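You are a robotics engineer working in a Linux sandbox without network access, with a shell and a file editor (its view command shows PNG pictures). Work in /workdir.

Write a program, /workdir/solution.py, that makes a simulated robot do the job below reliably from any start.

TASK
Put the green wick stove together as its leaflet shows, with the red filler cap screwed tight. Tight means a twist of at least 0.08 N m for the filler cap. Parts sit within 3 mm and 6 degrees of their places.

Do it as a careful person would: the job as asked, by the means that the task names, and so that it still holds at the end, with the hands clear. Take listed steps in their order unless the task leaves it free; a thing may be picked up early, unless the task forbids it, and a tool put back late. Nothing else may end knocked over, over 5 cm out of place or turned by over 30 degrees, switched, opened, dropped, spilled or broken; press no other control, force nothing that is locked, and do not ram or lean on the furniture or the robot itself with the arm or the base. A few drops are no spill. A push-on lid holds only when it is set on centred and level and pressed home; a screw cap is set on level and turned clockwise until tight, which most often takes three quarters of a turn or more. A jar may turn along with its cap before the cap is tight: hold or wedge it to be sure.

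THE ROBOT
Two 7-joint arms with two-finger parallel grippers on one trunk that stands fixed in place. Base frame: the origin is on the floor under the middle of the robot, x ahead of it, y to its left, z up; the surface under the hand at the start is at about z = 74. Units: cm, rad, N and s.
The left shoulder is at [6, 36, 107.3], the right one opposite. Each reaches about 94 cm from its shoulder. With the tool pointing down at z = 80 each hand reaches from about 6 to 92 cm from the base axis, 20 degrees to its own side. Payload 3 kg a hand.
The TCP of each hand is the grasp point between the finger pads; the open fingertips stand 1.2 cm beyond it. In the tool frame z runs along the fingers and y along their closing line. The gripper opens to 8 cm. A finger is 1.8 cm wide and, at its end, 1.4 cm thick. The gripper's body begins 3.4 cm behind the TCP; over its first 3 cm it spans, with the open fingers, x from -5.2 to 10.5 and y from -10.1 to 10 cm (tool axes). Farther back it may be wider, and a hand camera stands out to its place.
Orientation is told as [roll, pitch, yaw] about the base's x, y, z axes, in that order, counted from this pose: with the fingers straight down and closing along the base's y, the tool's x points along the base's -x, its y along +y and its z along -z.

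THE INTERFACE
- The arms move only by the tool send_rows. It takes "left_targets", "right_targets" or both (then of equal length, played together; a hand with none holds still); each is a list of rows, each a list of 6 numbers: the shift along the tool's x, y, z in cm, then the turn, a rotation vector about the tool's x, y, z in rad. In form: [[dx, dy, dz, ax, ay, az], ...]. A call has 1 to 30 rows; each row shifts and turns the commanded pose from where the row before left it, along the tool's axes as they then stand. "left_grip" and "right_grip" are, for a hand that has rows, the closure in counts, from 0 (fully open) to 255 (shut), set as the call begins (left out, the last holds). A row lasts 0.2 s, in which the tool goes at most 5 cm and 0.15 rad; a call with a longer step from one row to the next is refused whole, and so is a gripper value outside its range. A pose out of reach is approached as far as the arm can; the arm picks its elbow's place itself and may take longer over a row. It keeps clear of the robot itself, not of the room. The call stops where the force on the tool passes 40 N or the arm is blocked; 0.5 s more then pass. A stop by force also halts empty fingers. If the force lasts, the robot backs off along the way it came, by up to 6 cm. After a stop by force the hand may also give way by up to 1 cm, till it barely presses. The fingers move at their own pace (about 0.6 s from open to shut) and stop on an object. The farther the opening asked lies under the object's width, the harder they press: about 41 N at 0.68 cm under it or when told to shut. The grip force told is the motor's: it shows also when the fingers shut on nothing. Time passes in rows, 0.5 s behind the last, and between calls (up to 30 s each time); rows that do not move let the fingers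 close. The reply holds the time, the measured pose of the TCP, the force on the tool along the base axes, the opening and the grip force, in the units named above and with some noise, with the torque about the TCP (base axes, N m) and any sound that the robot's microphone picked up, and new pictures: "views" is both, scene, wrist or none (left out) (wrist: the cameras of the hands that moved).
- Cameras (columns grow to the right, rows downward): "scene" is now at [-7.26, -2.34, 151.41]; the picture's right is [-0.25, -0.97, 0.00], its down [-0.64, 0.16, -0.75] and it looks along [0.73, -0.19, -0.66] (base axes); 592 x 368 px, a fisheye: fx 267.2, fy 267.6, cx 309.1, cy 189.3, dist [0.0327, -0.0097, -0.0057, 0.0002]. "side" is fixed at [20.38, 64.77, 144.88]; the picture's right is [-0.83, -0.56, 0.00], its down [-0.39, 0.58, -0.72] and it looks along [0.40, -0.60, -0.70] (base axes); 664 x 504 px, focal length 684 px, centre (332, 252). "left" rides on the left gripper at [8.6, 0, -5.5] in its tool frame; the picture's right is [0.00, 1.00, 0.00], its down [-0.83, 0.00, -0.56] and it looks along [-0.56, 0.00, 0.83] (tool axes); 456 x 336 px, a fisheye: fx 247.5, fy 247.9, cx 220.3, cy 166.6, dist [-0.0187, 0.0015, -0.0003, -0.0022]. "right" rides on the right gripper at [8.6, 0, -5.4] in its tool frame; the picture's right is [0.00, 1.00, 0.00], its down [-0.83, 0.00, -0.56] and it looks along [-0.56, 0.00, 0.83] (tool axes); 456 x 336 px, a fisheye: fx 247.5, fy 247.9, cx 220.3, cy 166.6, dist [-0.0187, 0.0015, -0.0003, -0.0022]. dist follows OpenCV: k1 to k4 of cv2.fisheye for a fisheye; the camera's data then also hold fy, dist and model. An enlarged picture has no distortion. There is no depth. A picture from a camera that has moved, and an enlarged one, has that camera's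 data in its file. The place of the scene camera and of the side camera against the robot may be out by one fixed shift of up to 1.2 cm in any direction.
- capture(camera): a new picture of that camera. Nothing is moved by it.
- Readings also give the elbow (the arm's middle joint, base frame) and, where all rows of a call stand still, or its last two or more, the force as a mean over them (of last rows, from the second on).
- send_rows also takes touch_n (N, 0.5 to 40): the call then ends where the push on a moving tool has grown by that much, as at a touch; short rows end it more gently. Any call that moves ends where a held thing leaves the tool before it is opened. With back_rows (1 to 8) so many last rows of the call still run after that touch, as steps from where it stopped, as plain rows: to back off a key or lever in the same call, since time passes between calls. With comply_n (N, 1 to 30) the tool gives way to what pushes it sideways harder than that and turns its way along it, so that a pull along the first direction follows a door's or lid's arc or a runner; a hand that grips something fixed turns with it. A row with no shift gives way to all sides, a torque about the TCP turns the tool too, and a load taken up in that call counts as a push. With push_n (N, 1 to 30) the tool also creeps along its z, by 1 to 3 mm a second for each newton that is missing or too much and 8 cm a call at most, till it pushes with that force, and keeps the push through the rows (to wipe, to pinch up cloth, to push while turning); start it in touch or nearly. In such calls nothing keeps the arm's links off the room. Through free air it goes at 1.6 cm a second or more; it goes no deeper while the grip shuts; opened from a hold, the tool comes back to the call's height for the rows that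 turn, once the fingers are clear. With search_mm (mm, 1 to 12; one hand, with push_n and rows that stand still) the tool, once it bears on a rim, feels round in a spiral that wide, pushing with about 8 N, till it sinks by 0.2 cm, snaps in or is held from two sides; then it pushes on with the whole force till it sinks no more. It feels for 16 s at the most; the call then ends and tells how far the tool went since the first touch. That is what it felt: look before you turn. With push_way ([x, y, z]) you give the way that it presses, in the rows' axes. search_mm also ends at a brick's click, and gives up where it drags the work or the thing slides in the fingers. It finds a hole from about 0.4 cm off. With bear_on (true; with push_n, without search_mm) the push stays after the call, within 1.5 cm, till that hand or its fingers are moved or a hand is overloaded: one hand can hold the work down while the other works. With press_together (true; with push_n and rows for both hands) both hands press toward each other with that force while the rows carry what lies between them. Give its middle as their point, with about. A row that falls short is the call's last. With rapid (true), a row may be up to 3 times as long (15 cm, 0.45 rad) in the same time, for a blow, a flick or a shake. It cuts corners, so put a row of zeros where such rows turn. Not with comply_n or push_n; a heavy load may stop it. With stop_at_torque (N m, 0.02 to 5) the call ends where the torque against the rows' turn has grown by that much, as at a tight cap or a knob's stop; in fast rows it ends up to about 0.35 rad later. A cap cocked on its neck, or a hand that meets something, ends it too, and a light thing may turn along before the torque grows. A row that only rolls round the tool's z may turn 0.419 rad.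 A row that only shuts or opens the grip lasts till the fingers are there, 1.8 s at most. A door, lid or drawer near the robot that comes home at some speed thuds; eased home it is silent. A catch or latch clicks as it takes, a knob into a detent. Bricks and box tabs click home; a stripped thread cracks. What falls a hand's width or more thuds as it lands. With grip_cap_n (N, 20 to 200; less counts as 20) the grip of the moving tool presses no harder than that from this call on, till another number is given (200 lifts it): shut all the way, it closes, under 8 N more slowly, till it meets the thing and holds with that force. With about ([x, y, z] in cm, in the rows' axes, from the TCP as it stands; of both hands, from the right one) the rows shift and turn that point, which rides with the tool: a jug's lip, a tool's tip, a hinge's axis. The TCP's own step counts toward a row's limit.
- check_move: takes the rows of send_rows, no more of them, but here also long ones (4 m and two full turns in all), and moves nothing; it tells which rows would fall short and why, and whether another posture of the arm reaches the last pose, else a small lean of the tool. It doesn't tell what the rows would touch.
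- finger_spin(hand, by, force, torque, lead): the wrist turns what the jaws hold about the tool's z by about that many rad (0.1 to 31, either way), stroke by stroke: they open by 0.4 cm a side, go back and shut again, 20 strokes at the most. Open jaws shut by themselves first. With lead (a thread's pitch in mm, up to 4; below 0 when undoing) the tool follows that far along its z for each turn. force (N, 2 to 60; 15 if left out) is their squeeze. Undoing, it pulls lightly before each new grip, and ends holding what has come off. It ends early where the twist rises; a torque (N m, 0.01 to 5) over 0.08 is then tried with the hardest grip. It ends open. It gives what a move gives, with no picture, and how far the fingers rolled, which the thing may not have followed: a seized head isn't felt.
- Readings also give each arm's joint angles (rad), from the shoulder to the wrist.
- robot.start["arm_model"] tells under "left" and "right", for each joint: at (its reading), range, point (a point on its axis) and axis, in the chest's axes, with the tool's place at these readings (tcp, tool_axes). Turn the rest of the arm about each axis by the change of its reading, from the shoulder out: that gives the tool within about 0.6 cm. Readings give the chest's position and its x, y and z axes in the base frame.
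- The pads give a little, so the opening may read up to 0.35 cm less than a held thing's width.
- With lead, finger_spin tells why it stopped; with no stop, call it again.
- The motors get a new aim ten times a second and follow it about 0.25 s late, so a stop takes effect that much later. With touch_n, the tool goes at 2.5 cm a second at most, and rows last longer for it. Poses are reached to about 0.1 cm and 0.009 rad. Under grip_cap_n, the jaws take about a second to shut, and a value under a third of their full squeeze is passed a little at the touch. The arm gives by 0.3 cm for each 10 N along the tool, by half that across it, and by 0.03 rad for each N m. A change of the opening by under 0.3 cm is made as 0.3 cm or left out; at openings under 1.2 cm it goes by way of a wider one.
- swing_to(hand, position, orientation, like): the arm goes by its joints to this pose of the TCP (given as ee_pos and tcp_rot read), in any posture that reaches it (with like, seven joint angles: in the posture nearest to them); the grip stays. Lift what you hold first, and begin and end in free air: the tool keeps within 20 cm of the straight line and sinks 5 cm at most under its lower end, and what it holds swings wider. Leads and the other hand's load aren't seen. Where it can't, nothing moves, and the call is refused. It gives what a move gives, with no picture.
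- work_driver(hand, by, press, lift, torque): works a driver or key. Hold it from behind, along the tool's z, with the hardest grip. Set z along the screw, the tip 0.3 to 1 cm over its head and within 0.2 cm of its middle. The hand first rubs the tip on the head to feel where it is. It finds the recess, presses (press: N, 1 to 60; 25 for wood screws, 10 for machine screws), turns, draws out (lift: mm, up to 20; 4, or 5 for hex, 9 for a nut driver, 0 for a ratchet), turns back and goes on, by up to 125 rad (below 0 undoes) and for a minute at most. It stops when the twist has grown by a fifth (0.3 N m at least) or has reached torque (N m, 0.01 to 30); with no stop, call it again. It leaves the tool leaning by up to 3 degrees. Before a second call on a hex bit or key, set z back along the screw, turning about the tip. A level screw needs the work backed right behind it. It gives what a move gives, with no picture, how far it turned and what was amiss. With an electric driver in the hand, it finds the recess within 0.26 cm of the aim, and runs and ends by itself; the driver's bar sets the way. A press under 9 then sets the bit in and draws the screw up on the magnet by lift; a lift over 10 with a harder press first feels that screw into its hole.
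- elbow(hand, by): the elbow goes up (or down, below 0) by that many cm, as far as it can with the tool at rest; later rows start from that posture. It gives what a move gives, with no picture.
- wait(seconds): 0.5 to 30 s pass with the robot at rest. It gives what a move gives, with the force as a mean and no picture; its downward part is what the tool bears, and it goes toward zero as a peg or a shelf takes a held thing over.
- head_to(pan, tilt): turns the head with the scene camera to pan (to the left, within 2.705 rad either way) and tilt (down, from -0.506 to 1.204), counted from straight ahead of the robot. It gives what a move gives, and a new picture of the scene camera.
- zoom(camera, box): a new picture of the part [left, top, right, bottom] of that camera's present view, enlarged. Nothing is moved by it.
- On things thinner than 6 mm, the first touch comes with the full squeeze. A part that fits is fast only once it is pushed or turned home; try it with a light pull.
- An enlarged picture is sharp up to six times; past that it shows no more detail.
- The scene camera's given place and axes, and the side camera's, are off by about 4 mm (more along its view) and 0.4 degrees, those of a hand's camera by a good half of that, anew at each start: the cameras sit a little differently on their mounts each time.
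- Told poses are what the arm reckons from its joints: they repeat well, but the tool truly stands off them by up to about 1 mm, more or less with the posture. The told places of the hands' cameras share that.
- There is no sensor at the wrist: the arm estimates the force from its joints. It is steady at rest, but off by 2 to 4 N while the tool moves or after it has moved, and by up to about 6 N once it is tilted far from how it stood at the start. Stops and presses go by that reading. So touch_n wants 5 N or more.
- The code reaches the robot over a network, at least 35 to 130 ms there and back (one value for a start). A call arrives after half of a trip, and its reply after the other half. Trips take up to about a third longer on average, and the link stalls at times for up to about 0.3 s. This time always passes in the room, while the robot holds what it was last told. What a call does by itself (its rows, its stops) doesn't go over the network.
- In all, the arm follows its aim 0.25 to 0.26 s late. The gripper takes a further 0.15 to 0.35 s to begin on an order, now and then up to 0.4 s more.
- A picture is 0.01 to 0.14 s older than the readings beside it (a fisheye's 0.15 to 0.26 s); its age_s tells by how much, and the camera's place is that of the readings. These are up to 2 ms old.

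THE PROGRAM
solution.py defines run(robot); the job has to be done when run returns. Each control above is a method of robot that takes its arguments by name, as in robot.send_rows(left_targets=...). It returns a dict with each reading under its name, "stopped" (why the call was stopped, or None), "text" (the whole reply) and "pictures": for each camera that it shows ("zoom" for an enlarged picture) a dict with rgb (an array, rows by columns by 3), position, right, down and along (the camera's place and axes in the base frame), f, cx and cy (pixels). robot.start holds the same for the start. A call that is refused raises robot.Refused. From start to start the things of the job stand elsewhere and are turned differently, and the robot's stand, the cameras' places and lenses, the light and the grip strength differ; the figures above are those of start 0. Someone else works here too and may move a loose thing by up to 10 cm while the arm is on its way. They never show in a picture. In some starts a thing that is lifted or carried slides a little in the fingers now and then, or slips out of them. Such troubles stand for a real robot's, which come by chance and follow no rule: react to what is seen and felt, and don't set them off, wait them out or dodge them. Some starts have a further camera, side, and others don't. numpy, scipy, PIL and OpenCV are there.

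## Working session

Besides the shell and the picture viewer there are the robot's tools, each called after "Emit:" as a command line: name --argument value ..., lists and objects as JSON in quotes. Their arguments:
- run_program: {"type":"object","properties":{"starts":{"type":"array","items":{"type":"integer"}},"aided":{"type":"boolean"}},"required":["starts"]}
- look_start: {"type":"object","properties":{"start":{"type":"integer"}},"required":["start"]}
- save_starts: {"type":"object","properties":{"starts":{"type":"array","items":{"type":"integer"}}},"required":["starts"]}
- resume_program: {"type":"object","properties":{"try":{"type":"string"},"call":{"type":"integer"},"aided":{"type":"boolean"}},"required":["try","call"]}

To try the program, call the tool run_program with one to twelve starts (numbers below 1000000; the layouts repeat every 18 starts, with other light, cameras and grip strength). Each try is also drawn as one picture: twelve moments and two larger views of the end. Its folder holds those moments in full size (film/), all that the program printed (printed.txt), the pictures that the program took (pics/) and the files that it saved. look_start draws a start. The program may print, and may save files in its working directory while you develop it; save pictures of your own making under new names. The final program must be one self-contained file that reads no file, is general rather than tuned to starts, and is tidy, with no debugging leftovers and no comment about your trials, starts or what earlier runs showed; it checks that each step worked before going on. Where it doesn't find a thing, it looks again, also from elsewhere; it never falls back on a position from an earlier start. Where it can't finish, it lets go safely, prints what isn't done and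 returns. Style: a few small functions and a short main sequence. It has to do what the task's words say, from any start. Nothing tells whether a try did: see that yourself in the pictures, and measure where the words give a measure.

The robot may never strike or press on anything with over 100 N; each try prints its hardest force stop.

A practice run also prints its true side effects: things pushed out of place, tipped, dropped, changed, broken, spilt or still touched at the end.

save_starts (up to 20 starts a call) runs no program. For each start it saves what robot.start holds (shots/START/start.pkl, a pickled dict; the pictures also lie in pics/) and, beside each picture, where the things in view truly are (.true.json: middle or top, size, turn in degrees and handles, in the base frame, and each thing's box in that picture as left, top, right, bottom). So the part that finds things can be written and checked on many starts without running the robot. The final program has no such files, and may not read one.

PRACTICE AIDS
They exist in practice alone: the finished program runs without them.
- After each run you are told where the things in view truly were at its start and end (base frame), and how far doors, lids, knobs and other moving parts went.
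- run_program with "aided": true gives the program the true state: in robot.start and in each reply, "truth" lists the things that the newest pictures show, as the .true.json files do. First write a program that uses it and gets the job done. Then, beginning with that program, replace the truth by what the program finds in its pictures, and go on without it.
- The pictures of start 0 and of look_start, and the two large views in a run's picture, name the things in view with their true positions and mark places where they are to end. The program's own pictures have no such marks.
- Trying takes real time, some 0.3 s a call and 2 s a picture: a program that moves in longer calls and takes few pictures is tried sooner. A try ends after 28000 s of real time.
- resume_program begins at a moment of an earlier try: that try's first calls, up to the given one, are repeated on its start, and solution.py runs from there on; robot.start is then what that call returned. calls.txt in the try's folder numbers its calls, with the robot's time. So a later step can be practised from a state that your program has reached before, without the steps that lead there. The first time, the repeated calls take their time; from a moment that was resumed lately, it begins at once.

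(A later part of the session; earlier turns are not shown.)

```bash
cd /workdir; for s in 2 9 12 14; do echo "=== $s"; ls runs/034_start$s; grep -E "topple|plan|push_clear|inspect inner|TROUBLE|sound|stop send" runs/034_start$s/log.txt | cut -c1-260 | head -60; done
```

```text
=== 2
calls.txt
film
film.png
log.txt
o
pics
printed.txt
solution.py
[59 97s] plan burner ring left final grip [0.  0.  2.7] 0.0 pick [48.26 22.51 77.61] lean 0 heading -85 wound -0.4 place [52.65  5.95 84.8 ] lean 0 heading -75 wound 0.0
[82 125s]    stop send_rows stopped in row 15 (left hand): TOUCH [[-0.2, -0.4, -1.2]]
[108 163s]   #26 inspect inner chimney 0.90 [ 51.32 -35.52  79.15] tilt 0.1 err [-0.08  0.08  0.05] true tilt 0
[109 163s] plan inner chimney right final grip [-0.  -0.   6.5] 0.0 pick [ 51.32 -35.52  81.4 ] lean 0 heading 104 wound 1.0 place [52.6   5.99 88.99] lean 0 heading 89 wound 0.0
[125 186s]    test topple
[125 186s] TROUBLE the right hand did not get there: the held thing left the tool (test)
[137 199s]   #30 inspect inner chimney 0.20 [ 49.86 -36.57  77.91] tilt 33.8 err [-0.84  3.03  1.41] true tilt 98
[137 199s]   #31 inspect inner chimney 0.66 [ 50.34 -39.7   77.03] tilt 69.5 err [-0.36 -0.1   0.53] true tilt 98
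[137 199s]   #32 inspect inner chimney 0.32 [ 50.2  -38.31  75.88] tilt 85.2 err [-0.5   1.29 -0.62] true tilt 98
[146 211s]   #33 inspect inner chimney 0.40 [ 50.4  -39.65  76.91] tilt 70.0 err [-0.3  -0.05  0.41] true tilt 98
[146 211s]   #34 inspect inner chimney 0.77 [ 50.69 -39.6   76.44] tilt 98.0 err [-0.01 -0.   -0.06] true tilt 98
[146 211s]   #35 inspect inner chimney 0.79 [ 50.69 -39.61  76.44] tilt 98.0 err [-0.01 -0.01 -0.06] true tilt 98
[147 211s] plan_push inner chimney [ 52.5  -46.46  77.72] lean 23 heading 105 wound 1.3 shift [-2.93 11.12  0.  ]
[156 247s] push_clear
[166 258s]   #36 inspect inner chimney 0.58 [ 49.1  -29.58  76.47] tilt 95.3 err [-0.    0.12 -0.33] true tilt 90
[166 258s]   #37 inspect inner chimney 0.75 [ 49.02 -29.7   76.85] tilt 88.6 err [-0.08 -0.    0.05] true tilt 90
[166 258s]   #38 inspect inner chimney 0.75 [ 49.02 -29.7   76.85] tilt 88.6 err [-0.08 -0.    0.05] true tilt 90
[167 258s] plan_push inner chimney [ 54.57 -31.66  78.45] lean 46 heading 143 wound 1.6 shift [-5.44 -0.81  0.  ]
[172 279s]    stop send_rows stopped in row 7 (right hand): TOUCH [[1.3, -0.7, 3.1]]
[172 279s] TROUBLE the hand touched something on its way to the inner chimney
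[185 296s]   #39 inspect inner chimney 0.71 [ 49.02 -29.67  76.88] tilt 89.8 err [-0.08  0.03  0.08] true tilt 90
[185 296s]   #40 inspect inner chimney 0.72 [ 49.02 -29.67  76.88] tilt 89.8 err [-0.08  0.03  0.08] true tilt 90
[185 296s]   #41 inspect inner chimney 0.63 [ 49.   -29.44  76.82] tilt 89.1 err [-0.1   0.26  0.02] true tilt 90
[185 296s] plan inner chimney NO WAY
[205 324s] plan heat shield right spot grip [ 1.26  4.68 10.5 ] 0.0 pick [ 60.97 -33.05  85.44] lean 0 heading 46 wound -0.0 place [51.56 21.75 85.4 ] lean 0 heading 75 wound -0.4
[225 357s]    stop send_rows stopped in row 12 (right hand): TOUCH [[1.6, 0.1, -2.4]]
[238 374s]   #51 inspect inner chimney 0.81 [ 49.04 -29.67  76.82] tilt 89.0 err [-0.06  0.03  0.02] true tilt 90
[238 374s]   #52 inspect inner chimney 0.81 [ 49.04 -29.68  76.82] tilt 88.9 err [-0.06  0.02  0.02] true tilt 90
[238 374s]   #53 inspect inner chimney 0.80 [ 49.04 -29.68  76.81] tilt 88.7 err [-0.06  0.02  0.01] true tilt 90
[238 374s] plan inner chimney NO WAY
[248 390s] plan outer chimney right spot grip [-0.   0.   7.2] 0.0 pick [ 50.32 -10.71  82.11] lean 0 heading 25 wound -0.9 place [60.59 -6.15 82.1 ] lean 0 heading 90 wound 0.3
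[268 421s]    stop send_rows stopped in row 11 (right hand): TOUCH [[0.8, -1.1, 0.9]]
[281 437s]   #59 inspect inner chimney 0.80 [ 49.   -29.68  76.86] tilt 88.8 err [-0.1   0.02  0.06] true tilt 90
[281 437s]   #60 inspect inner chimney 0.80 [ 49.   -29.68  76.85] tilt 88.8 err [-0.1   0.02  0.05] true tilt 90
[281 437s]   #61 inspect inner chimney 0.81 [ 49.   -29.68  76.86] tilt 88.7 err [-0.1   0.02  0.06] true tilt 90
[281 437s] plan inner chimney NO WAY
[282 437s] plan_push inner chimney [ 50.12 -37.43  77.85] lean 23 heading 143 wound 1.7 shift [-0.57  3.96  0.  ]
[291 473s] push_clear
[301 484s]   #62 inspect inner chimney 0.73 [ 48.88 -27.37  76.8 ] tilt 89.0 err [-0.02  0.03  0.  ] true tilt 90
[301 484s]   #63 inspect inner chimney 0.72 [ 48.89 -27.39  76.82] tilt 88.7 err [-0.01  0.01  0.02] true tilt 90
[301 484s]   #64 inspect inner chimney 0.67 [ 48.86 -27.14  76.85] tilt 92.0 err [-0.04  0.26  0.05] true tilt 90
[301 484s] plan inner chimney NO WAY
[302 484s] plan_push inner chimney [ 48.43 -19.99  77.82] lean 23 heading 187 wound 2.1 shift [ 0.98 -8.44 -0.  ]
[308 514s]    stop send_rows stopped in row 8 (right hand): TOUCH [[2.8, -1.3, 1.3]]
[311 519s] push_clear
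[321 530s]   #65 inspect inner chimney 0.78 [ 48.91 -27.76  76.77] tilt 88.9 err [-0.09  0.04 -0.03] true tilt 90
[321 530s]   #66 inspect inner chimney 0.78 [ 48.92 -27.76  76.78] tilt 88.9 err [-0.08  0.04 -0.02] true tilt 90
[321 530s]   #67 inspect inner chimney 0.77 [ 48.91 -27.76  76.77] tilt 88.8 err [-0.09  0.04 -0.03] true tilt 90
[321 530s] plan inner chimney NO WAY
[322 530s] plan_push inner chimney [ 48.46 -20.37  77.84] lean 23 heading 187 wound 2.1 shift [ 0.8  -6.95 -0.  ]
[327 558s]    stop send_rows stopped in row 8 (right hand): TOUCH [[1.1, -0.3, 2.8]]
[330 564s] push_clear
[340 577s]   #68 inspect inner chimney 0.80 [ 48.97 -28.07  76.78] tilt 89.4 err [-0.03  0.03 -0.02] true tilt 90
[340 577s]   #69 inspect inner chimney 0.80 [ 48.97 -28.07  76.77] tilt 89.1 err [-0.03  0.03 -0.03] true tilt 90
[340 577s]   #70 inspect inner chimney 0.79 [ 48.97 -28.07  76.77] tilt 89.2 err [-0.03  0.03 -0.03] true tilt 90
[340 577s] plan inner chimney NO WAY
[341 577s] plan_push inner chimney [ 48.53 -20.7   77.8 ] lean 23 heading 186 wound 2.1 shift [ 0.79 -6.96 -0.  ]
[347 608s]    stop send_rows stopped in row 9 (right hand): TOUCH [[2.2, 0.1, 1.5]]
[350 613s] push_clear
[360 624s]   #71 inspect inner chimney 0.76 [ 49.01 -28.45  76.81] tilt 88.9 err [-0.09  0.05  0.01] true tilt 90
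=== 9
calls.txt
film
film.png
log.txt
o
pics
printed.txt
solution.py
[59 107s] plan burner ring left final grip [-0.   0.   2.7] 0.0 pick [43.39 11.81 77.61] lean 0 heading -84 wound -0.1 place [47.92 -4.69 84.8 ] lean 0 heading -75 wound 0.3
[82 138s]    stop send_rows stopped in row 15 (left hand): TOUCH [[-0.4, 0.0, -2.4]]
[109 176s]   #26 inspect inner chimney 0.88 [ 39.84 -25.12  79.14] tilt 0.2 err [-0.26 -0.02  0.04] true tilt 0
[110 176s] plan inner chimney right final grip [0.  0.  6.5] 0.0 pick [ 39.85 -25.12  81.41] lean 0 heading 128 wound 1.1 place [47.75 -4.73 89.  ] lean 0 heading 75 wound -0.1
[126 201s]    test topple
[126 201s] TROUBLE the right hand did not get there: the held thing left the tool (test)
[138 216s]   #30 inspect inner chimney 0.08 [ 38.87 -24.57  78.81] tilt 28.9 err [-10.53  -3.87   1.91] true tilt 90
[138 216s]   #31 inspect inner chimney 0.28 [ 35.58 -26.82  80.92] tilt 39.9 err [-13.82  -6.12   4.02] true tilt 90
[138 216s]   #32 inspect inner chimney 0.15 [ 38.79 -26.42  77.5 ] tilt 101.6 err [-10.61  -5.72   0.6 ] true tilt 90
[150 231s]   #34 inspect inner chimney 0.78 [ 49.18 -20.7   76.94] tilt 88.9 err [-0.22  0.    0.04] true tilt 90
[150 231s]   #35 inspect inner chimney 0.79 [ 49.18 -20.7   76.93] tilt 88.9 err [-0.22  0.    0.03] true tilt 90
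[150 231s]   #36 inspect inner chimney 0.78 [ 49.18 -20.7   76.94] tilt 88.9 err [-0.22  0.    0.04] true tilt 90
[151 231s] plan_push inner chimney [ 43.54 -21.68  77.58] lean 0 heading 129 wound 1.1 shift [3.11 2.52 0.  ]
[159 268s] push_clear
[166 276s]   #37 inspect inner chimney 0.79 [ 50.95 -19.27  76.85] tilt 88.8 err [-0.15 -0.07  0.05] true tilt 90
[166 276s]   #38 inspect inner chimney 0.79 [ 50.95 -19.27  76.85] tilt 88.8 err [-0.15 -0.07  0.05] true tilt 90
[166 276s]   #39 inspect inner chimney 0.79 [ 50.95 -19.27  76.85] tilt 88.8 err [-0.15 -0.07  0.05] true tilt 90
[166 276s] TROUBLE there is no way to take the inner chimney
[177 306s]   #40 inspect inner chimney 0.79 [ 50.92 -19.26  76.85] tilt 89.0 err [-0.18 -0.06  0.05] true tilt 90
[177 306s]   #41 inspect inner chimney 0.78 [ 50.92 -19.26  76.85] tilt 89.0 err [-0.18 -0.06  0.05] true tilt 90
[177 306s]   #42 inspect inner chimney 0.79 [ 50.93 -19.26  76.85] tilt 89.0 err [-0.17 -0.06  0.05] true tilt 90
[178 306s] plan inner chimney right spot grip [ 0.   -0.    4.25] 90.0 pick [ 50.92 -19.26  76.87] lean 1 heading 129 wound 1.1 place [44.13 16.26 76.8 ] lean 0 heading -15 wound -2.0
[193 334s]    stop send_rows stopped in row 12 (right hand): the held thing left the tool; the commanded pose is now the measured one [[-1.5, 0.0, -1.3]]
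[193 334s] TROUBLE the right hand did not get there: stopped in row 12 (right hand): the held thing left the tool; the commanded pose is now the measured one
[209 357s]   #47 inspect inner chimney 0.00 [46.82  1.38 76.76] tilt 87.7 err [ 1.02  2.18 -8.34] true tilt 99
[209 357s]   #48 inspect inner chimney 0.11 [45.36  0.11 79.22] tilt 88.5 err [-0.44  0.91 -5.88] true tilt 99
[227 390s]   #51 inspect inner chimney 0.23 [ 58.18 -17.98  79.79] tilt 14.1 err [ 12.38 -17.18  -5.31] true tilt 99
[227 390s]   #52 inspect inner chimney 0.53 [ 60.1  -21.57  79.85] tilt 20.4 err [ 14.3  -20.77  -5.25] true tilt 99
[227 390s]   #53 inspect inner chimney 0.29 [ 60.87 -16.99  78.33] tilt 16.7 err [ 15.07 -16.19  -6.77] true tilt 99
[234 402s]   #54 inspect inner chimney 0.38 [ 59.57 -21.44  79.87] tilt 15.2 err [ 13.77 -20.64  -5.23] true tilt 99
[234 402s]   #55 inspect inner chimney 0.60 [ 59.29 -22.16  82.27] tilt 9.8 err [ 13.49 -21.36  -2.83] true tilt 99
[254 440s]   #66 inspect inner chimney 0.30 [47.21 -4.07 85.79] tilt 6.4 err [ 1.41 -3.27  0.69] true tilt 99
[254 440s]   #67 inspect inner chimney 0.36 [48.09 -4.66 85.87] tilt 35.3 err [ 2.29 -3.86  0.77] true tilt 99
[299 504s]   #76 inspect inner chimney 0.28 [44.28 48.28 75.91] tilt 76.3 err [-1.52 49.08 -9.19] true tilt 99
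[299 504s]   #77 inspect inner chimney 0.31 [44.25 44.98 76.41] tilt 84.0 err [-1.55 45.78 -8.69] true tilt 99
[299 504s]   #78 inspect inner chimney 0.31 [44.36 45.15 75.95] tilt 98.4 err [-1.44 45.95 -9.15] true tilt 99
[299 504s] TROUBLE the inner chimney is nowhere to be seen
[322 542s]   #89 inspect inner chimney 0.32 [47.27 -4.08 85.77] tilt 8.2 err [ 1.47 -3.28  0.67] true tilt 99
[322 542s]   #90 inspect inner chimney 0.35 [47.68 -3.13 86.57] tilt 20.5 err [ 1.88 -2.33  1.47] true tilt 99
[368 608s]   #99 inspect inner chimney 0.30 [44.19 44.98 76.64] tilt 84.0 err [-1.61 45.78 -8.46] true tilt 99
[368 608s]   #100 inspect inner chimney 0.32 [44.12 48.24 76.72] tilt 68.0 err [-1.68 49.04 -8.38] true tilt 99
[368 608s]   #101 inspect inner chimney 0.31 [44.08 45.27 77.04] tilt 95.0 err [-1.72 46.07 -8.06] true tilt 99
[368 608s] TROUBLE the inner chimney is nowhere to be seen
[391 645s]   #112 inspect inner chimney 0.43 [47.25 -4.05 85.8 ] tilt 7.0 err [ 1.45 -3.25  0.7 ] true tilt 99
[391 645s]   #113 inspect inner chimney 0.49 [47.57 -4.01 84.32] tilt 21.6 err [ 1.77 -3.21 -0.78] true tilt 99
[401 658s]   #115 inspect inner chimney 0.40 [47.78 -4.29 83.69] tilt 27.0 err [ 1.98 -3.49 -1.41] true tilt 99
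[401 658s]   #116 inspect inner chimney 0.39 [47.58 -4.07 85.17] tilt 13.8 err [ 1.78 -3.27  0.07] true tilt 99
[439 714s] TROUBLE the inner chimney is nowhere to be seen
[461 750s]   #135 inspect inner chimney 0.30 [47.21 -4.06 85.82] tilt 7.1 err [ 1.41 -3.26  0.72] true tilt 99
[461 750s]   #136 inspect inner chimney 0.43 [45.85 -1.29 87.44] tilt 43.0 err [ 0.05 -0.49  2.34] true tilt 99
[498 805s] TROUBLE the inner chimney is nowhere to be seen
[520 838s]   #155 inspect inner chimney 0.41 [47.34 -3.88 85.72] tilt 5.5 err [ 1.54 -3.08  0.62] true tilt 99
[520 838s]   #156 inspect inner chimney 0.53 [47.31 -4.06 84.54] tilt 24.7 err [ 1.51 -3.26 -0.56] true tilt 99
[530 851s]   #158 inspect inner chimney 0.40 [47.8  -4.28 83.88] tilt 27.1 err [ 2.   -3.48 -1.22] true tilt 99
[530 851s]   #159 inspect inner chimney 0.47 [43.71 -4.63 82.01] tilt 31.3 err [-2.09 -3.83 -3.09] true tilt 99
[576 917s]   #168 inspect inner chimney 0.29 [44.11 45.03 76.44] tilt 84.2 err [-1.69 45.83 -8.66] true tilt 99
[576 917s]   #169 inspect inner chimney 0.31 [43.96 48.65 77.16] tilt 73.0 err [-1.84 49.45 -7.94] true tilt 99
[576 917s]   #170 inspect inner chimney 0.32 [44.18 45.31 76.48] tilt 95.2 err [-1.62 46.11 -8.62] true tilt 99
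[576 917s] TROUBLE the inner chimney is nowhere to be seen
[599 956s]   #181 inspect inner chimney 0.22 [48.34 -4.48 86.33] tilt 5.0 err [ 2.54 -3.68  1.23] true tilt 99
=== 12
calls.txt
film
film.png
log.txt
o
pics
printed.txt
solution.py
[59 102s] plan burner ring left final grip [0.  0.  2.7] 0.0 pick [51.7  12.02 77.61] lean 0 heading -83 wound -0.2 place [55.73 -4.59 84.79] lean 0 heading -77 wound 0.1
[64 108s] TROUBLE the burner ring is no longer where it was
[87 134s] plan burner ring left final grip [0.  0.  2.7] 0.0 pick [59.46 11.81 77.62] lean 0 heading -98 wound -0.5 place [55.73 -4.59 84.79] lean 0 heading -77 wound 0.1
[109 161s]    stop send_rows stopped in row 15 (left hand): TOUCH [[0.4, -0.6, -1.9]]
[134 202s]   #32 inspect inner chimney 0.90 [ 43.09 -20.28  79.16] tilt 0.1 err [0.09 0.02 0.06] true tilt 0
[135 202s] plan inner chimney right final grip [ 0.  -0.   6.5] 0.0 pick [ 43.1  -20.28  81.4 ] lean 0 heading 76 wound 0.1 place [55.71 -4.58 88.99] lean 0 heading 73 wound -0.1
[150 223s]    sound ['heard: thud']
[150 223s]    test topple
[150 223s] TROUBLE the right hand did not get there: the held thing left the tool (test)
[151 224s]    sound ['heard: thud']
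[161 236s]   #36 inspect inner chimney 0.10 [ 43.83 -19.21  78.52] tilt 29.3 err [59.93 -4.91 72.02] true tilt 90
[161 236s]   #37 inspect inner chimney 0.27 [ 44.54 -22.28  78.33] tilt 36.7 err [60.64 -7.98 71.83] true tilt 90
[161 236s]   #38 inspect inner chimney 0.24 [ 46.7  -20.47  76.22] tilt 107.5 err [62.8  -6.17 69.72] true tilt 90
[174 254s]   #40 inspect inner chimney 0.24 [ 43.67 -29.5   78.61] tilt 21.4 err [ 59.77 -15.2   72.11] true tilt 90
[174 254s]   #41 inspect inner chimney 0.32 [ 48.   -29.    79.29] tilt 11.9 err [ 64.1  -14.7   72.79] true tilt 90
[174 254s]   #42 inspect inner chimney 0.29 [ 45.54 -29.64  79.26] tilt 18.9 err [ 61.64 -15.34  72.76] true tilt 90
[187 270s]   #44 inspect inner chimney 0.26 [ 34.25 -23.06  79.62] tilt 16.9 err [50.35 -8.76 73.12] true tilt 90
[187 270s]   #45 inspect inner chimney 0.45 [ 30.59 -19.19  79.8 ] tilt 13.3 err [46.69 -4.89 73.3 ] true tilt 90
[187 270s]   #46 inspect inner chimney 0.37 [ 31.76 -20.42  78.66] tilt 26.1 err [47.86 -6.12 72.16] true tilt 90
[207 304s]   #57 inspect inner chimney 0.14 [56.03 -4.93 86.89] tilt 1.4 err [72.13  9.37 80.39] true tilt 90
[207 304s]   #58 inspect inner chimney 0.29 [56.17 -5.08 84.2 ] tilt 23.7 err [72.27  9.22 77.7 ] true tilt 90
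[241 349s] TROUBLE the inner chimney is nowhere to be seen
[263 384s]   #77 inspect inner chimney 0.12 [55.7  -5.03 86.98] tilt 1.7 err [71.8   9.27 80.48] true tilt 90
[263 384s]   #78 inspect inner chimney 0.34 [56.29 -4.81 83.67] tilt 25.8 err [72.39  9.49 77.17] true tilt 90
[298 430s] TROUBLE the inner chimney is nowhere to be seen
[320 461s]   #97 inspect inner chimney 0.10 [55.71 -5.04 86.35] tilt 2.4 err [71.81  9.26 79.85] true tilt 90
[320 461s]   #98 inspect inner chimney 0.34 [56.81 -4.4  83.64] tilt 11.8 err [72.91  9.9  77.14] true tilt 90
[355 508s] TROUBLE the inner chimney is nowhere to be seen
[377 540s]   #117 inspect inner chimney 0.21 [56.91 -4.5  85.93] tilt 8.8 err [73.01  9.8  79.43] true tilt 90
[377 540s]   #118 inspect inner chimney 0.30 [56.27 -5.14 84.18] tilt 23.1 err [72.37  9.16 77.68] true tilt 90
[412 586s] TROUBLE the inner chimney is nowhere to be seen
[434 619s]   #137 inspect inner chimney 0.11 [55.89 -5.05 86.45] tilt 4.5 err [71.99  9.25 79.95] true tilt 90
[434 619s]   #138 inspect inner chimney 0.35 [56.77 -4.69 83.7 ] tilt 11.8 err [72.87  9.61 77.2 ] true tilt 90
[469 666s] TROUBLE the inner chimney is nowhere to be seen
[491 700s]   #157 inspect inner chimney 0.20 [55.95 -5.32 86.64] tilt 6.2 err [72.05  8.98 80.14] true tilt 90
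[491 700s]   #158 inspect inner chimney 0.27 [56.72 -5.73 89.01] tilt 31.1 err [72.82  8.57 82.51] true tilt 90
[526 747s] TROUBLE the inner chimney is nowhere to be seen
[548 783s]   #177 inspect inner chimney 0.13 [56.01 -4.81 86.69] tilt 2.1 err [72.11  9.49 80.19] true tilt 90
[548 783s]   #178 inspect inner chimney 0.29 [56.26 -4.29 83.14] tilt 13.3 err [72.36 10.01 76.64] true tilt 90
[582 831s]   #184 inspect inner chimney 0.31 [28.97 24.67 78.36] tilt 14.1 err [45.07 38.97 71.86] true tilt 90
[582 831s]   #185 inspect inner chimney 0.40 [26.81 24.16 79.44] tilt 17.1 err [42.91 38.46 72.94] true tilt 90
[582 831s]   #186 inspect inner chimney 0.35 [27.48 24.   79.28] tilt 17.1 err [43.58 38.3  72.78] true tilt 90
[594 848s] TROUBLE the inner chimney is nowhere to be seen
[616 882s]   #200 inspect inner chimney 0.12 [55.78 -4.52 86.74] tilt 1.3 err [71.88  9.78 80.24] true tilt 90
[616 882s]   #201 inspect inner chimney 0.31 [54.61 -4.25 85.64] tilt 26.6 err [70.71 10.05 79.14] true tilt 90
[654 934s] TROUBLE the inner chimney is nowhere to be seen
[676 969s]   #220 inspect inner chimney 0.13 [55.77 -4.66 86.6 ] tilt 4.0 err [71.87  9.64 80.1 ] true tilt 90
[676 969s]   #221 inspect inner chimney 0.34 [56.78 -4.27 85.71] tilt 27.9 err [72.88 10.03 79.21] true tilt 90
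[714 1023s] TROUBLE the inner chimney is nowhere to be seen
[736 1058s]   #240 inspect inner chimney 0.15 [56.07 -4.76 86.85] tilt 1.3 err [72.17  9.54 80.35] true tilt 90
[736 1058s]   #241 inspect inner chimney 0.33 [54.87 -4.21 85.12] tilt 27.3 err [70.97 10.09 78.62] true tilt 90
[773 1112s] TROUBLE the inner chimney is nowhere to be seen
[795 1149s]   #260 inspect inner chimney 0.14 [56.01 -4.55 86.83] tilt 3.8 err [72.11  9.75 80.33] true tilt 90
[795 1149s]   #261 inspect inner chimney 0.33 [56.77 -4.16 85.54] tilt 25.0 err [72.87 10.14 79.04] true tilt 90
[828 1197s]   #267 inspect inner chimney 0.26 [30.71 25.54 77.84] tilt 12.1 err [46.81 39.84 71.34] true tilt 90
[828 1197s]   #268 inspect inner chimney 0.34 [29.25 23.43 79.93] tilt 21.8 err [45.35 37.73 73.43] true tilt 90
[828 1197s]   #269 inspect inner chimney 0.34 [28.65 24.25 76.07] tilt 89.5 err [44.75 38.55 69.57] true tilt 90
[840 1216s] TROUBLE the inner chimney is nowhere to be seen
[862 1251s]   #283 inspect inner chimney 0.14 [55.54 -4.47 86.76] tilt 5.7 err [71.64  9.83 80.26] true tilt 90
[862 1251s]   #284 inspect inner chimney 0.24 [54.97 -4.34 83.17] tilt 11.5 err [71.07  9.96 76.67] true tilt 90
=== 14
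calls.txt
film
film.png
log.txt
o
pics
printed.txt
solution.py
[60 103s] plan burner ring left final grip [0.  0.  2.7] 0.0 pick [41.35 12.55 77.61] lean 0 heading -81 wound -0.0 place [45.75 -3.96 84.8 ] lean 0 heading -76 wound 0.3
[83 130s]    stop send_rows stopped in row 15 (left hand): TOUCH [[0.4, 0.4, -1.5]]
[110 164s]   #26 inspect inner chimney 0.88 [ 41.8 -24.8  79.2] tilt 0.1 err [-0.1  0.1  0.1] true tilt 0
[111 164s] plan inner chimney right final grip [-0.   0.   6.5] 12.0 pick [ 41.8 -24.8  81.4] lean 12 heading 101 wound 0.7 place [45.61 -3.89 89.  ] lean 12 heading 90 wound 0.1
[126 186s]    test topple
[126 186s] TROUBLE the right hand did not get there: the held thing left the tool (test)
[137 200s]   #30 inspect inner chimney 0.23 [ 41.21 -24.38  78.74] tilt 28.0 err [ 0.01 -1.98  1.84] true tilt 90
[137 200s]   #31 inspect inner chimney 0.48 [ 40.88 -21.86  77.84] tilt 72.1 err [-0.32  0.54  0.94] true tilt 90
[137 200s]   #32 inspect inner chimney 0.76 [ 41.2  -22.54  76.86] tilt 91.0 err [ 0.   -0.14 -0.04] true tilt 90
[146 213s]   #33 inspect inner chimney 0.72 [ 41.19 -22.57  76.88] tilt 90.5 err [-0.01 -0.17 -0.02] true tilt 90
[146 213s]   #34 inspect inner chimney 0.63 [ 41.27 -22.51  76.73] tilt 94.2 err [ 0.07 -0.11 -0.17] true tilt 90
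[146 213s]   #35 inspect inner chimney 0.74 [ 41.12 -22.3   76.9 ] tilt 89.9 err [-0.08  0.1  -0.  ] true tilt 90
[147 213s] plan_push inner chimney [ 38.98 -14.8   77.99] lean 23 heading 58 wound -0.3 shift [ 1.59 -6.82  0.  ]
[155 252s] push_clear
[165 263s]   #36 inspect inner chimney 0.75 [ 41.73 -27.31  76.84] tilt 89.7 err [-0.07  0.09  0.04] true tilt 90
[165 263s]   #37 inspect inner chimney 0.75 [ 41.73 -27.31  76.85] tilt 89.7 err [-0.07  0.09  0.05] true tilt 90
[165 263s]   #38 inspect inner chimney 0.75 [ 41.73 -27.31  76.82] tilt 89.3 err [-0.07  0.09  0.02] true tilt 90
[166 263s] plan_push inner chimney [ 40.88 -20.22  77.77] lean 23 heading 97 wound 0.5 shift [ 0.47 -3.97  0.  ]
[174 297s] push_clear
[183 308s]   #39 inspect inner chimney 0.68 [ 42.02 -29.68  76.99] tilt 90.2 err [-0.08  0.02  0.19] true tilt 90
[183 308s]   #40 inspect inner chimney 0.71 [ 42.04 -29.63  76.83] tilt 88.0 err [-0.06  0.07  0.03] true tilt 90
[183 308s]   #41 inspect inner chimney 0.65 [ 42.03 -29.56  76.8 ] tilt 92.0 err [-0.07  0.14  0.  ] true tilt 90
[183 308s] plan inner chimney NO WAY
[192 323s] plan heat shield right spot grip [-1.26  4.68 10.5 ] 0.0 pick [ 48.41 -42.64  85.43] lean 0 heading 27 wound -0.2 place [44.75 17.04 85.4 ] lean 0 heading 105 wound 0.1
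[212 356s]    stop send_rows stopped in row 11 (right hand): TOUCH [[0.4, 1.1, -1.8]]
[225 373s]   #47 inspect inner chimney 0.74 [ 42.   -29.6   76.86] tilt 88.7 err [-0.1   0.1   0.06] true tilt 90
[225 373s]   #48 inspect inner chimney 0.73 [ 41.99 -29.59  76.84] tilt 89.5 err [-0.11  0.11  0.04] true tilt 90
[225 373s]   #49 inspect inner chimney 0.72 [ 42.03 -29.88  76.85] tilt 91.5 err [-0.07 -0.18  0.05] true tilt 90
[225 373s] plan inner chimney NO WAY
[235 388s] plan outer chimney right spot grip [-0.  -0.   7.2] 0.0 pick [ 57.1  -21.75  82.12] lean 0 heading 56 wound -0.1 place [49.5  10.43 82.1 ] lean 0 heading 135 wound 0.8
[255 420s]    stop send_rows stopped in row 10 (right hand): TOUCH [[-0.1, 0.8, 0.7]]
[268 437s]   #55 inspect inner chimney 0.78 [ 42.03 -29.6   76.8 ] tilt 89.4 err [-0.07  0.1   0.  ] true tilt 90
[268 437s]   #56 inspect inner chimney 0.78 [ 42.03 -29.6   76.8 ] tilt 89.4 err [-0.07  0.1  -0.  ] true tilt 90
[268 437s]   #57 inspect inner chimney 0.78 [ 42.03 -29.59  76.8 ] tilt 89.3 err [-0.07  0.11 -0.  ] true tilt 90
[268 437s] plan inner chimney NO WAY
[269 437s] plan_push inner chimney [ 42.9  -36.92  77.79] lean 23 heading 187 wound 2.5 shift [-1.35 11.42  0.  ]
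[275 468s]    stop send_rows stopped in row 8 (right hand): TOUCH [[0.8, 0.9, -0.3]]
[278 473s] push_clear
[287 483s]   #58 inspect inner chimney 0.76 [ 41.93 -29.15  76.83] tilt 89.7 err [-0.07  0.15  0.03] true tilt 90
[287 483s]   #59 inspect inner chimney 0.66 [ 42.   -29.04  76.64] tilt 85.9 err [-0.    0.26 -0.16] true tilt 90
[287 483s]   #60 inspect inner chimney 0.76 [ 41.93 -29.15  76.85] tilt 89.9 err [-0.07  0.15  0.05] true tilt 90
[288 483s] plan inner chimney right spot grip [0.61 0.   7.85] 60.0 pick [ 41.5  -25.58  77.42] lean 30 heading 97 wound 0.6 place [ 55.53 -40.36  77.41] lean 30 heading -0 wound -0.7
[296 499s]    stop send_rows stopped in row 14 (right hand): TOUCH [[-1.6, 0.7, 0.2]]
[296 499s] TROUBLE the hand touched something on its way to the inner chimney
[309 515s]   #62 inspect inner chimney 0.74 [ 41.92 -29.14  76.87] tilt 90.9 err [-0.08  0.16  0.07] true tilt 90
[309 515s]   #63 inspect inner chimney 0.75 [ 41.92 -29.14  76.87] tilt 90.8 err [-0.08  0.16  0.07] true tilt 90
[309 515s]   #64 inspect inner chimney 0.74 [ 41.92 -29.15  76.87] tilt 90.2 err [-0.08  0.15  0.07] true tilt 90
[310 515s] plan inner chimney right spot grip [0.61 0.   7.85] 60.0 pick [ 41.49 -25.56  77.41] lean 31 heading 97 wound 0.6 place [ 55.53 -40.36  77.41] lean 30 heading -0 wound -0.7
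[318 531s]    stop send_rows stopped in row 13 (right hand): TOUCH [[-0.1, -0.8, 1.2]]
[318 531s] TROUBLE the hand touched something on its way to the inner chimney
[331 548s]   #66 inspect inner chimney 0.76 [ 41.92 -29.14  76.84] tilt 89.6 err [-0.08  0.16  0.04] true tilt 90
[331 548s]   #67 inspect inner chimney 0.76 [ 41.92 -29.14  76.82] tilt 89.5 err [-0.08  0.16  0.02] true tilt 90
[331 548s]   #68 inspect inner chimney 0.77 [ 41.92 -29.14  76.85] tilt 89.6 err [-0.08  0.16  0.05] true tilt 90
[332 548s] plan inner chimney right spot grip [ 0.61 -0.    7.85] 60.0 pick [ 41.48 -25.57  77.46] lean 30 heading 97 wound 0.6 place [ 55.53 -40.36  77.41] lean 30 heading -0 wound -0.7
[340 564s]    stop send_rows stopped in row 14 (right hand): TOUCH [[0.6, 1.0, 1.2]]
[340 564s] TROUBLE the hand touched something on its way to the inner chimney
[353 581s]   #70 inspect inner chimney 0.76 [ 41.94 -29.12  76.88] tilt 89.6 err [-0.06  0.18  0.08] true tilt 90
[353 581s]   #71 inspect inner chimney 0.77 [ 41.95 -29.12  76.88] tilt 89.5 err [-0.05  0.18  0.08] true tilt 90
[353 581s]   #72 inspect inner chimney 0.71 [ 41.98 -29.38  76.89] tilt 90.3 err [-0.02 -0.08  0.09] true tilt 90
[354 581s] plan inner chimney right spot grip [0.61 0.   7.85] 60.0 pick [ 41.51 -25.55  77.47] lean 30 heading 97 wound 0.6 place [ 55.53 -40.36  77.41] lean 30 heading -0 wound -0.7
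```

```bash
cd /workdir; cp solution_030.py solution.py; cat mk.sh; wc -l src/*.py; cat src/f_work.py
```

```text
#!/bin/bash
cd /workdir
if [ "$1" = final ]; then cat src/[a-f]_*.py > solution.py; else cat src/[a-z]_*.py > solution.py; fi
python -c "import time;t=time.time();import solution;print('ok',round(time.time()-t,1),{k:len(p.grips) for k,p in solution.PARTS.items()})"
  312 src/a_geometry.py
  223 src/b_vision.py
  147 src/c_robot.py
  208 src/d_bench.py
  213 src/e_find.py
  393 src/f_work.py
  121 src/z_dev.py
 1617 total


# ---------------------------------------------------------------- planning

def is_seated(bench, name):
    shape, pose = shape_of(name), bench.poses[name]
    top = 2 * shape.middle[None]
    misses = (apply(bench.free_seats(name), top) - apply(pose, top))[:, 0]
    fits = (norm(misses[:, :2], axis=1) < (1.0 if shape is LEG else 0.3)) & (np.abs(misses[:, 2]) < 0.25)
    return fits.any() and tilt_of(pose) < np.radians(5) and (shape is not CAP or bench.tight)


def free_spots(bench, name, ways, shun=None):
    """A few roomy places on the board to set a part down, the nearer the better, but well away from a shunned part."""
    shape, board = shape_of(name), bench.poses["board"]
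    border = shape.cloud[:, 0].max() + 1.5 if tilt_of(ways[0]) < 0.1 else shape.radius + 1
    places = apply(board, grid((0, 0, 0), (12.25 - border, 43 - border, 0), 1.5))
    places[:, 2] = BOARD_TOP
    cloud = bench.cloud(place_of(board), 80, but=(name,))
    room = cKDTree(cloud[cloud[:, 2] > BOARD_TOP + 0.2, :2]).query(places[:, :2])[0] - border
    reach = np.min([norm(places - arm.shoulder, axis=1) for arm in bench.arms], axis=0)
    merit = np.minimum(room, 7) - 0.08 * norm(places - bench.middle(name), axis=1)
    usable = (room > 0) & (reach < 78)
    if shun:
        usable &= norm(places - bench.middle(shun), axis=1) > 26
    return [spot @ way for spot in distinct(BASE, frame(places[usable]), merit[usable], 12)[::2] for way in ways]


def handy_lies(bench, name):
    """Places to lay a part from which a hand can take it by its top and stand it up, the easiest first."""
    part = PARTS[name]
    lying = rests(part.shape)[np.abs(rests(part.shape)[:, 2, 2]) < 0.1]
    spots = np.reshape(free_spots(bench, name, lying), (-1, len(lying), 4, 4))
    by_top = spin(np.array([0, np.pi]))[:, None] @ part.grips[np.abs(part.leans - np.pi / 4) < 0.01]
    costs = np.ravel([np.minimum(*(bench.cost(arm, ways[:, None, None] @ by_top, part.approach, 10.0, but=(name,))
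                                   for arm in bench.arms)).min((1, 2)) for ways in spots])
    return [spots.reshape(-1, 4, 4)[k] for k in np.argsort(costs)[:10] if costs[k] < costs.min() + 0.4]


def goals(bench, name):
    """Where to take a part, by preference: to its seat, upright onto the board, or to a handier place."""
    shape, pose = shape_of(name), bench.poses[name]
    yield bench.free_seats(name)[:1], True
    if shape is not LEG:
        yield free_spots(bench, name, [np.eye(4)]), False
    if tilt_of(pose) > 0.8:
        yield handy_lies(bench, name), False
    elif shape is not LEG:
        yield free_spots(bench, name, [grounded(shape, pose)]), False


def transfers(bench, arm, name, places, final):
    """The cheapest ways for an arm to bring a part to one of some places: tool poses at both ends, and the rise there."""
    part, pose = PARTS[name], bench.poses[name]
    picks = pose @ spin(part.turns)[:, None] @ part.grips
    taking = bench.cost(arm, picks, part.approach, 10.0, but=(name,)) + part.weakness
    if tilt_of(pose) > 0.1:
        taking += 4 * np.abs(picks[..., 2, 1])
    usable = np.isfinite(taking.min(0)) & (part.leans < (part.steepest if final else np.inf))
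    picks, taking = picks[:, usable], taking[:, usable]
    rise = max(part.stages[0], 17.0 * (name in LEGS)) + 3 if final else 8.0
    options = []
    for rank, goal in enumerate(places if usable.any() else ()):
        sets = goal @ spin(part.turns)[:, None] @ part.grips[usable]
        setting = bench.cost(arm, sets, part.release, rise, but=(name,)) + 0.1 * rank
        rim = apply(goal, around(ROUND, part.shape.cloud[:, 0].max()) + 2.5 * UP)
        setting += 3 * bench.hidden(name, rim, place_of(sets @ arm.mount).reshape(-1, 3)).reshape(setting.shape)
        options += [(taking[a, k] + setting[b, k], picks[a, k], sets[b, k]) for k in range(usable.sum())
                    for a in np.argsort(taking[:, k])[:2] for b in np.argsort(setting[:, k])[:2]]
    return [(start, end, rise) for cost, start, end in sorted(options, key=lambda option: option[0])[:25] if cost < np.inf]


def plan(bench, name, choices):
    """Gives an arm, the tool's pose on a part, one of the goals and whether that is the seat; None if there is no way."""
    pose = bench.poses[name]
    if PARTS[name].turns is ROUND:
        pose = bench.poses[name] = pose @ spin(np.arctan2(pose[2, 1], pose[2, 0]))
    nearest = bench.nearest_arm(bench.middle(name))
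    for places, final in choices:
        for arm in (nearest, bench.other_arm(nearest)):
            for start, end, rise in transfers(bench, arm, name, places, final):
                if norm(place_of(arm.pose) - place_of(start)) > 35:
                    bench.visit(arm, name)
                if arm.can_pass([lift(10.0) @ start, start, lift(10.0) @ start, lift(rise) @ end, end]):
                    grip = inv(pose) @ start
                    return arm, grip, end @ inv(grip), final
    return None


def slides(bench, arm, name, shifts):
    """What it costs to take a part after each of a row of shifts; infinite from where it would be blocked or stray."""
    part, pose = PARTS[name], bench.poses[name]
    body = apply(pose, part.shape.cloud)
    others = bench.cloud(bench.middle(name), 45, but=(name,))
    room, air = (cKDTree(others[others[:, 2] > body[:, 2].min() + height, :2]).query((body + shifts[:, None])[..., :2])[0]
                 .min(1, initial=enough) for height, enough in ((0.3, 5), (6, 12)))
    on_board = apply(inv(bench.poses["board"]), bench.middle(name) + shifts)[:, :2]
    stray = norm(np.maximum(np.abs(on_board) - BOARD.cloud.max(0)[:2] + 3, 0), axis=1)
    free = np.logical_and.accumulate((room > min(room[0], 0.6) - 0.4) & (stray < stray[0] + 1))
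    picks = (pose @ spin(part.turns)[:, None] @ part.grips).reshape(-1, 4, 4)
    picks = picks[np.argsort(np.minimum(arm.strain(picks), 9) + 20 * np.abs(picks[:, 2, 1]))[:100]]
    taking = bench.cost(arm, frame(shifts)[:, None] @ picks, part.approach, 10.0, but=(name,)).min(1)
    return np.where(free, np.minimum(taking, 13 - 0.5 * air) - 0.3 * room, np.inf)


def behind(bench, arm, name, way):
    """The handiest poses of the shut fingers behind a part that is to be pushed one way, and what they cost."""
    body, middle = apply(bench.poses[name], shape_of(name).cloud), bench.middle(name)
    rear = middle + way * ((body - middle) @ way).min() - UP * (middle[2] - body[:, 2].min())
    aside = np.cross(UP, way) * max(((body - middle) @ np.cross(UP, way)).max() - 1.5, 0)
    leans = frame(turn=[(0, 0, 0), *around(ROUND[::3], 0.4), *around(ROUND[::3], 0.8)])
    tools = (spin(np.arctan2(way[1], way[0])) @ leans[:, None] @ spin(ROUND[::3]) @ DOWN).reshape(-1, 4, 4)
    tips = apply(tools, hand_shape(0.0).cloud[hand_shape(0.0).cloud[:, 2] > 0])
    tools = frame(rear - np.outer((tips @ way).max(1), way) - np.outer(tips[..., 2].min(1), UP)) @ tools
    places = np.clip(np.ptp(body[:, 2]) / 2 - 0.5, 0.35, 2) * UP - np.outer([0.4, 1.6], way)
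    tools = frame(places + np.outer([0, 1, -1], aside)[:, None])[:, :, None] @ tools
    costs = (bench.cost(arm, tools, 0.0, 10.0) + np.reshape([0, 1, 1], (3, 1, 1))).ravel()
    best = np.argsort(costs)[:40]
    return tools.reshape(-1, 4, 4)[best], costs[best]


def plan_push(bench, arm, name):
    """Gives the tool's pose behind a part, and the push along or across it that best brings it into the open."""
    axis, lengths, options = bench.poses[name][:3, 2], np.arange(0, 17, 1.5), []
    for way in around(np.arctan2(axis[1], axis[0]) + ROUND[::6]):
        shifts = np.outer(lengths, way)
        tools, costs = behind(bench, arm, name, way)
        passing = np.maximum.accumulate(bench.cost(arm, frame(shifts + way)[:, None] @ tools, 0.0, 10.0, but=(name,)))
        costs = np.maximum(costs, passing) + (slides(bench, arm, name, shifts) + 0.1 * lengths)[:, None]
        options += [(cost.min(), tools[cost.argmin()], shift + way) for cost, shift in zip(costs[2:], shifts[2:])]
    for cost, start, shift in sorted(options, key=lambda option: option[0])[:8]:
        if cost < np.inf and arm.can_pass([lift(10.0) @ start, start, frame(shift) @ start]):
            return start, shift
    raise Trouble(f"there is no way to take the {name}")


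# ---------------------------------------------------------------- handling

def same_turn(name, pose, like):
    turns = PARTS[name].turns
    return respin(pose, like, np.radians(np.arange(0, 360, 0.1)) if turns is ROUND else turns)


def confirm(bench, arm, name, views):
    """Takes a further view of a part that is about to be gripped, to see that it has stayed put."""
    shape, pose = shape_of(name), bench.poses[name]
    view = bench.look(arm, name, share=0.4)
    merit, found = settle(shape, [view], pose, SNUG)
    if merit < 0.5 or norm(place_of(found) - place_of(pose)) > 0.6:
        raise Trouble(f"the {name} is no longer where it was")
    bench.note(name, settle(shape, [*views, view], pose, SNUG)[1])


def examine(bench, arm):
    """Measures how the held part sits in the fingers."""
    name, part = arm.holding, PARTS[arm.holding]
    if arm.grips:
        view = bench.look(arm, name, arm.pose @ arm.held, 2.0, share=0.4)
        down = UP @ arm.pose[:3, :3] * -1
        slides = frame(np.outer(np.arange(-0.6, 3.1, 0.3), down))[:, None] @ pitch(np.arange(-0.3, 0.31, 0.05))
        guesses = arm.pose @ frame(grid((0, 0, 0), (0.6, 0, 0), 0.3))[:, None, None] @ slides @ arm.held
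        merit, pose = refit(part.shape, [view], arm.pose @ arm.held, guesses, SNUG, -np.arange(0.4, 3.1, 0.4))
        if merit > 0.5:
            arm.held = same_turn(name, inv(arm.pose) @ pose, arm.held)
            bench.poses[name] = arm.pose @ arm.held
            return
    raise Trouble(f"the {name} is not in the fingers as it should be")


def unscrew(bench, arm):
    """Frees a cap that sits badly on its neck."""
    bench.tight = False
    bench.link.call("finger_spin", hand=arm.side, by=-25, force=20, torque=0.3, lead=-3)
    if not arm.grips:
        raise Trouble("the filler cap does not come off")


def pick(bench, arm, name, grip, views):
    part = PARTS[name]
    top = apply(bench.poses[name], part.shape.cloud)[:, 2].max()
    tool = bench.poses[name] @ grip
    bench.travel(arm, lift(top + 4.0 - tool[2, 3]) @ tool)
    arm.grip(part.approach)
    confirm(bench, arm, name, views)
    tool = bench.poses[name] @ grip
    arm.move(frame((*place_of(tool)[:2], arm.pose[2, 3])) @ frame(-place_of(tool)) @ tool)
    if arm.feel(tool, 0.4) and arm.pose[2, 3] > tool[2, 3] + 0.3:
        raise Trouble(f"the hand touched something on its way to the {name}")
    confirm(bench, arm, name, views)
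    arm.grip(0)
    arm.holding, arm.held, arm.source = name, inv(arm.pose) @ bench.poses[name], bench.poses[name]
    if part.shape is CAP and norm(place_of(bench.poses[name]) - place_of(bench.free_seats(name)[0])) < 1.8:
        unscrew(bench, arm)
    arm.move(lift(4.5) @ arm.pose, 1.0)
    examine(bench, arm)


def let_go(bench, arm):
    """Opens the fingers a little and draws them up clear of what they held."""
    name = arm.holding
    bench.poses[name] = arm.pose @ arm.held
    arm.grip(max(PARTS[name].release, arm.reading("opening")))
    arm.holding = None
    top = apply(bench.poses[name], shape_of(name).cloud)[:, 2].max()
    arm.move(lift(max(top + 3.5 - arm.pose[2, 3], 2)) @ arm.pose, 1.0)
    arm.grip(8)


def set_down(bench, arm, goal):
    bench.travel(arm, lift(3.0) @ goal @ inv(arm.held))
    examine(bench, arm)
    arm.move(lift(1.5) @ goal @ inv(arm.held))
    arm.feel(lift(-0.7) @ goal @ inv(arm.held), 0.2)
    let_go(bench, arm)


def push_clear(bench, name):
    """Pushes a hemmed-in part into the open with the shut fingers."""
    arm = bench.nearest_arm(bench.middle(name))
    start, shift = plan_push(bench, arm, name)
    arm.grip(0)
    bench.travel(arm, lift(10.0) @ start)
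    if arm.feel(start, 0.4) and arm.pose[2, 3] > start[2, 3] + 0.3:
        raise Trouble(f"the hand touched something on its way to the {name}")
    arm.feel(frame(shift) @ start, 0.3)
    bench.poses[name] = frame(place_of(arm.pose) - place_of(start) - unit(shift)) @ bench.poses[name]
    arm.move(frame(-unit(shift)) @ arm.pose, 0.5)
    arm.move(lift(10.0) @ arm.pose, 1.0)
    arm.grip(8)


def screw_tight(bench, arm):
    """Turns the cap until the twist rises, and notes whether it did."""
    for _ in range(4):
        text = bench.link.call("finger_spin", hand=arm.side, by=6.3, force=20, torque=0.13, lead=3)["text"]
        bench.tight = "torque asked for" in text
        if bench.tight:
            break


def thread_pins(bench, arm, goal):
    """Lowers the support's lugs one by one, each over its own pin, since the legs lean in their sockets."""
    tips = np.array([apply(bench.poses[leg], 2 * LEG.middle[None])[0] for leg in LEGS])
    lugs, heights = apply(goal, SOCKETS), np.full(3, 1.7)
    for k, lug in enumerate(lugs):
        aside = (tips[norm(tips - lug, axis=1).argmin()] - lug) * [1, 1, 0]
        for heights[k] in (1.7, 0.75):
            turn = Rotation.align_vectors(SOCKETS + np.outer(heights - heights.mean(), UP), SOCKETS)[0].as_rotvec()
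            if arm.feel(frame(aside) @ goal @ frame(heights.mean() * UP, turn) @ inv(arm.held), 0.2):
                return
    arm.feel(lift(0.6) @ goal @ inv(arm.held), 0.2)


def right_legs(bench, arm):
    """Sways the seated support to one side and back, which stands the legs upright in their sockets."""
    middle = arm.pose
    arm.move(frame(0.8 * bench.poses["base"][:3, 0]) @ middle, 0.25)
    arm.move(middle, 0.25)


def lower(bench, arm, seat, lowest):
    """Lines the held part up over its seat and lowers it stage by stage; tells whether it came to bear."""
    part = PARTS[arm.holding]
    for height, deeper in zip(part.stages, (*part.stages[1:], lowest)):
        examine(bench, arm)
        if part.shape is not SUPPORT and track_base(bench, arm) > 1.5:
            raise Trouble("the base has been moved")
        goal = bench.poses["base"] @ seat
        for _ in range(2):
            arm.move(lift(height) @ goal @ inv(arm.held), 0.5)
        if part.shape is SUPPORT:
            thread_pins(bench, arm, goal)
        if arm.feel(lift(deeper) @ goal @ inv(arm.held)):
            return True
    return False


def insert(bench, arm, goal):
    """Brings the held part into its seat and makes it fast there, trying again where it catches."""
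    name, part = arm.holding, PARTS[arm.holding]
    seat = inv(bench.poses["base"]) @ goal
    thread = 1.0 if part.shape is CAP else 0.0
    bench.travel(arm, lift(part.stages[0] + 1.5) @ goal @ inv(arm.held))
    for _ in range(4):
        bears = lower(bench, arm, seat, thread - 0.6)
        examine(bench, arm)
        above = (inv(bench.poses["base"] @ seat) @ bench.poses[name])[2, 3]
        if bears and above < thread + 0.3:
            break
        arm.move(lift(part.stages[0] - above) @ arm.pose, 1.0)
    else:
        raise Trouble(f"the {name} does not go into its seat")
    if part.shape is CAP:
        screw_tight(bench, arm)
        arm.held = inv(arm.pose) @ bench.poses["base"] @ seat
    if part.shape is SUPPORT:
        right_legs(bench, arm)
    let_go(bench, arm)


def carry(bench, name, views, choices):
    """Takes a part to the first of some goals to which there is a way; tells whether there was one."""
    way = plan(bench, name, choices)
    if way:
        arm, grip, goal, final = way
        pick(bench, arm, name, grip, views)
        (insert if final else set_down)(bench, arm, goal)
    return bool(way)


def make_room(bench, name):
    """Frees a hemmed-in part: sets a tall loose neighbour farther off, or else pushes the part into the open."""
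    for other in ("heat shield", "outer chimney"):
        loose = other != name and other in bench.poses and other not in bench.mounted
        if loose and norm(bench.middle(other) - bench.middle(name)) < 20:
            if carry(bench, other, locate(bench, other), [(free_spots(bench, other, [np.eye(4)], name), False)]):
                return
    push_clear(bench, name)


def recover(bench):
    """Gets the hands clear after a mishap; a leg goes back where it was, any other part onto the board."""
    for arm in bench.arms:
        name = arm.holding
        if name and arm.grips:
            arm.drive(lift(6.0) @ arm.pose, 1.0)
            spots = [] if name in LEGS else free_spots(bench, name, [grounded(shape_of(name), arm.pose @ arm.held)])
            goal = spots[0] if spots else arm.source
            bench.travel(arm, lift(4.0) @ goal @ inv(arm.held))
            arm.feel(lift(-1.0) @ goal @ inv(arm.held))
            let_go(bench, arm)
        elif name:
            lost, seats = arm.pose @ arm.held, place_of(bench.free_seats(name))
            over_seat = norm((seats - place_of(lost))[:, :2], axis=1).min() < 3
            lost[2, 3] = seats[0, 2] if over_seat else arm.source[2, 3]
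            bench.poses[name], arm.holding = lost, None
        if arm.pose[2, 3] < 100:
            arm.drive(lift(6.0) @ arm.pose, 1.0)
        arm.grip(8)


# ---------------------------------------------------------------- the job

def prepare(bench, attempt):
    find_base(bench, (0.0, 0.5, -0.5)[attempt % 3])
    survey(bench)
    return True


def advance(bench, attempt, name):
    """Looks at a part; tells whether it sits in its place, and otherwise takes it there or a step nearer."""
    if PARTS[name].shape is SUPPORT and attempt and name in bench.poses and not is_seated(bench, name):
        for leg in LEGS:
            inspect(bench, leg)
    views = locate(bench, name)
    if is_seated(bench, name):
        bench.mounted.append(name)
        return True
    if not carry(bench, name, views, goals(bench, name)):
        make_room(bench, name)
    return False


def withdraw(bench, attempt):
    bench.park(*bench.arms)
    return True


def persist(bench, attempts, step, *arguments):
    """Repeats a step till it tells that it is done, clearing the hands after any trouble."""
    troubled = False
    for attempt in range(attempts):
        try:
            if troubled or any(arm.holding for arm in bench.arms):
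                recover(bench)
            troubled = False
            if step(bench, attempt, *arguments):
                return True
        except Trouble as trouble:
            print(f"Trouble: {trouble}.")
            troubled = True
    return False


def run(robot):
    bench = Bench(robot)
    if persist(bench, 4, prepare):
        for name in ORDER:
            if not persist(bench, 14, advance, name):
                break
    persist(bench, 3, withdraw)
    missing = [name for name in ORDER if name not in bench.mounted]
    print("Not done: " + ", ".join(missing) if missing else "The stove is assembled.")
```

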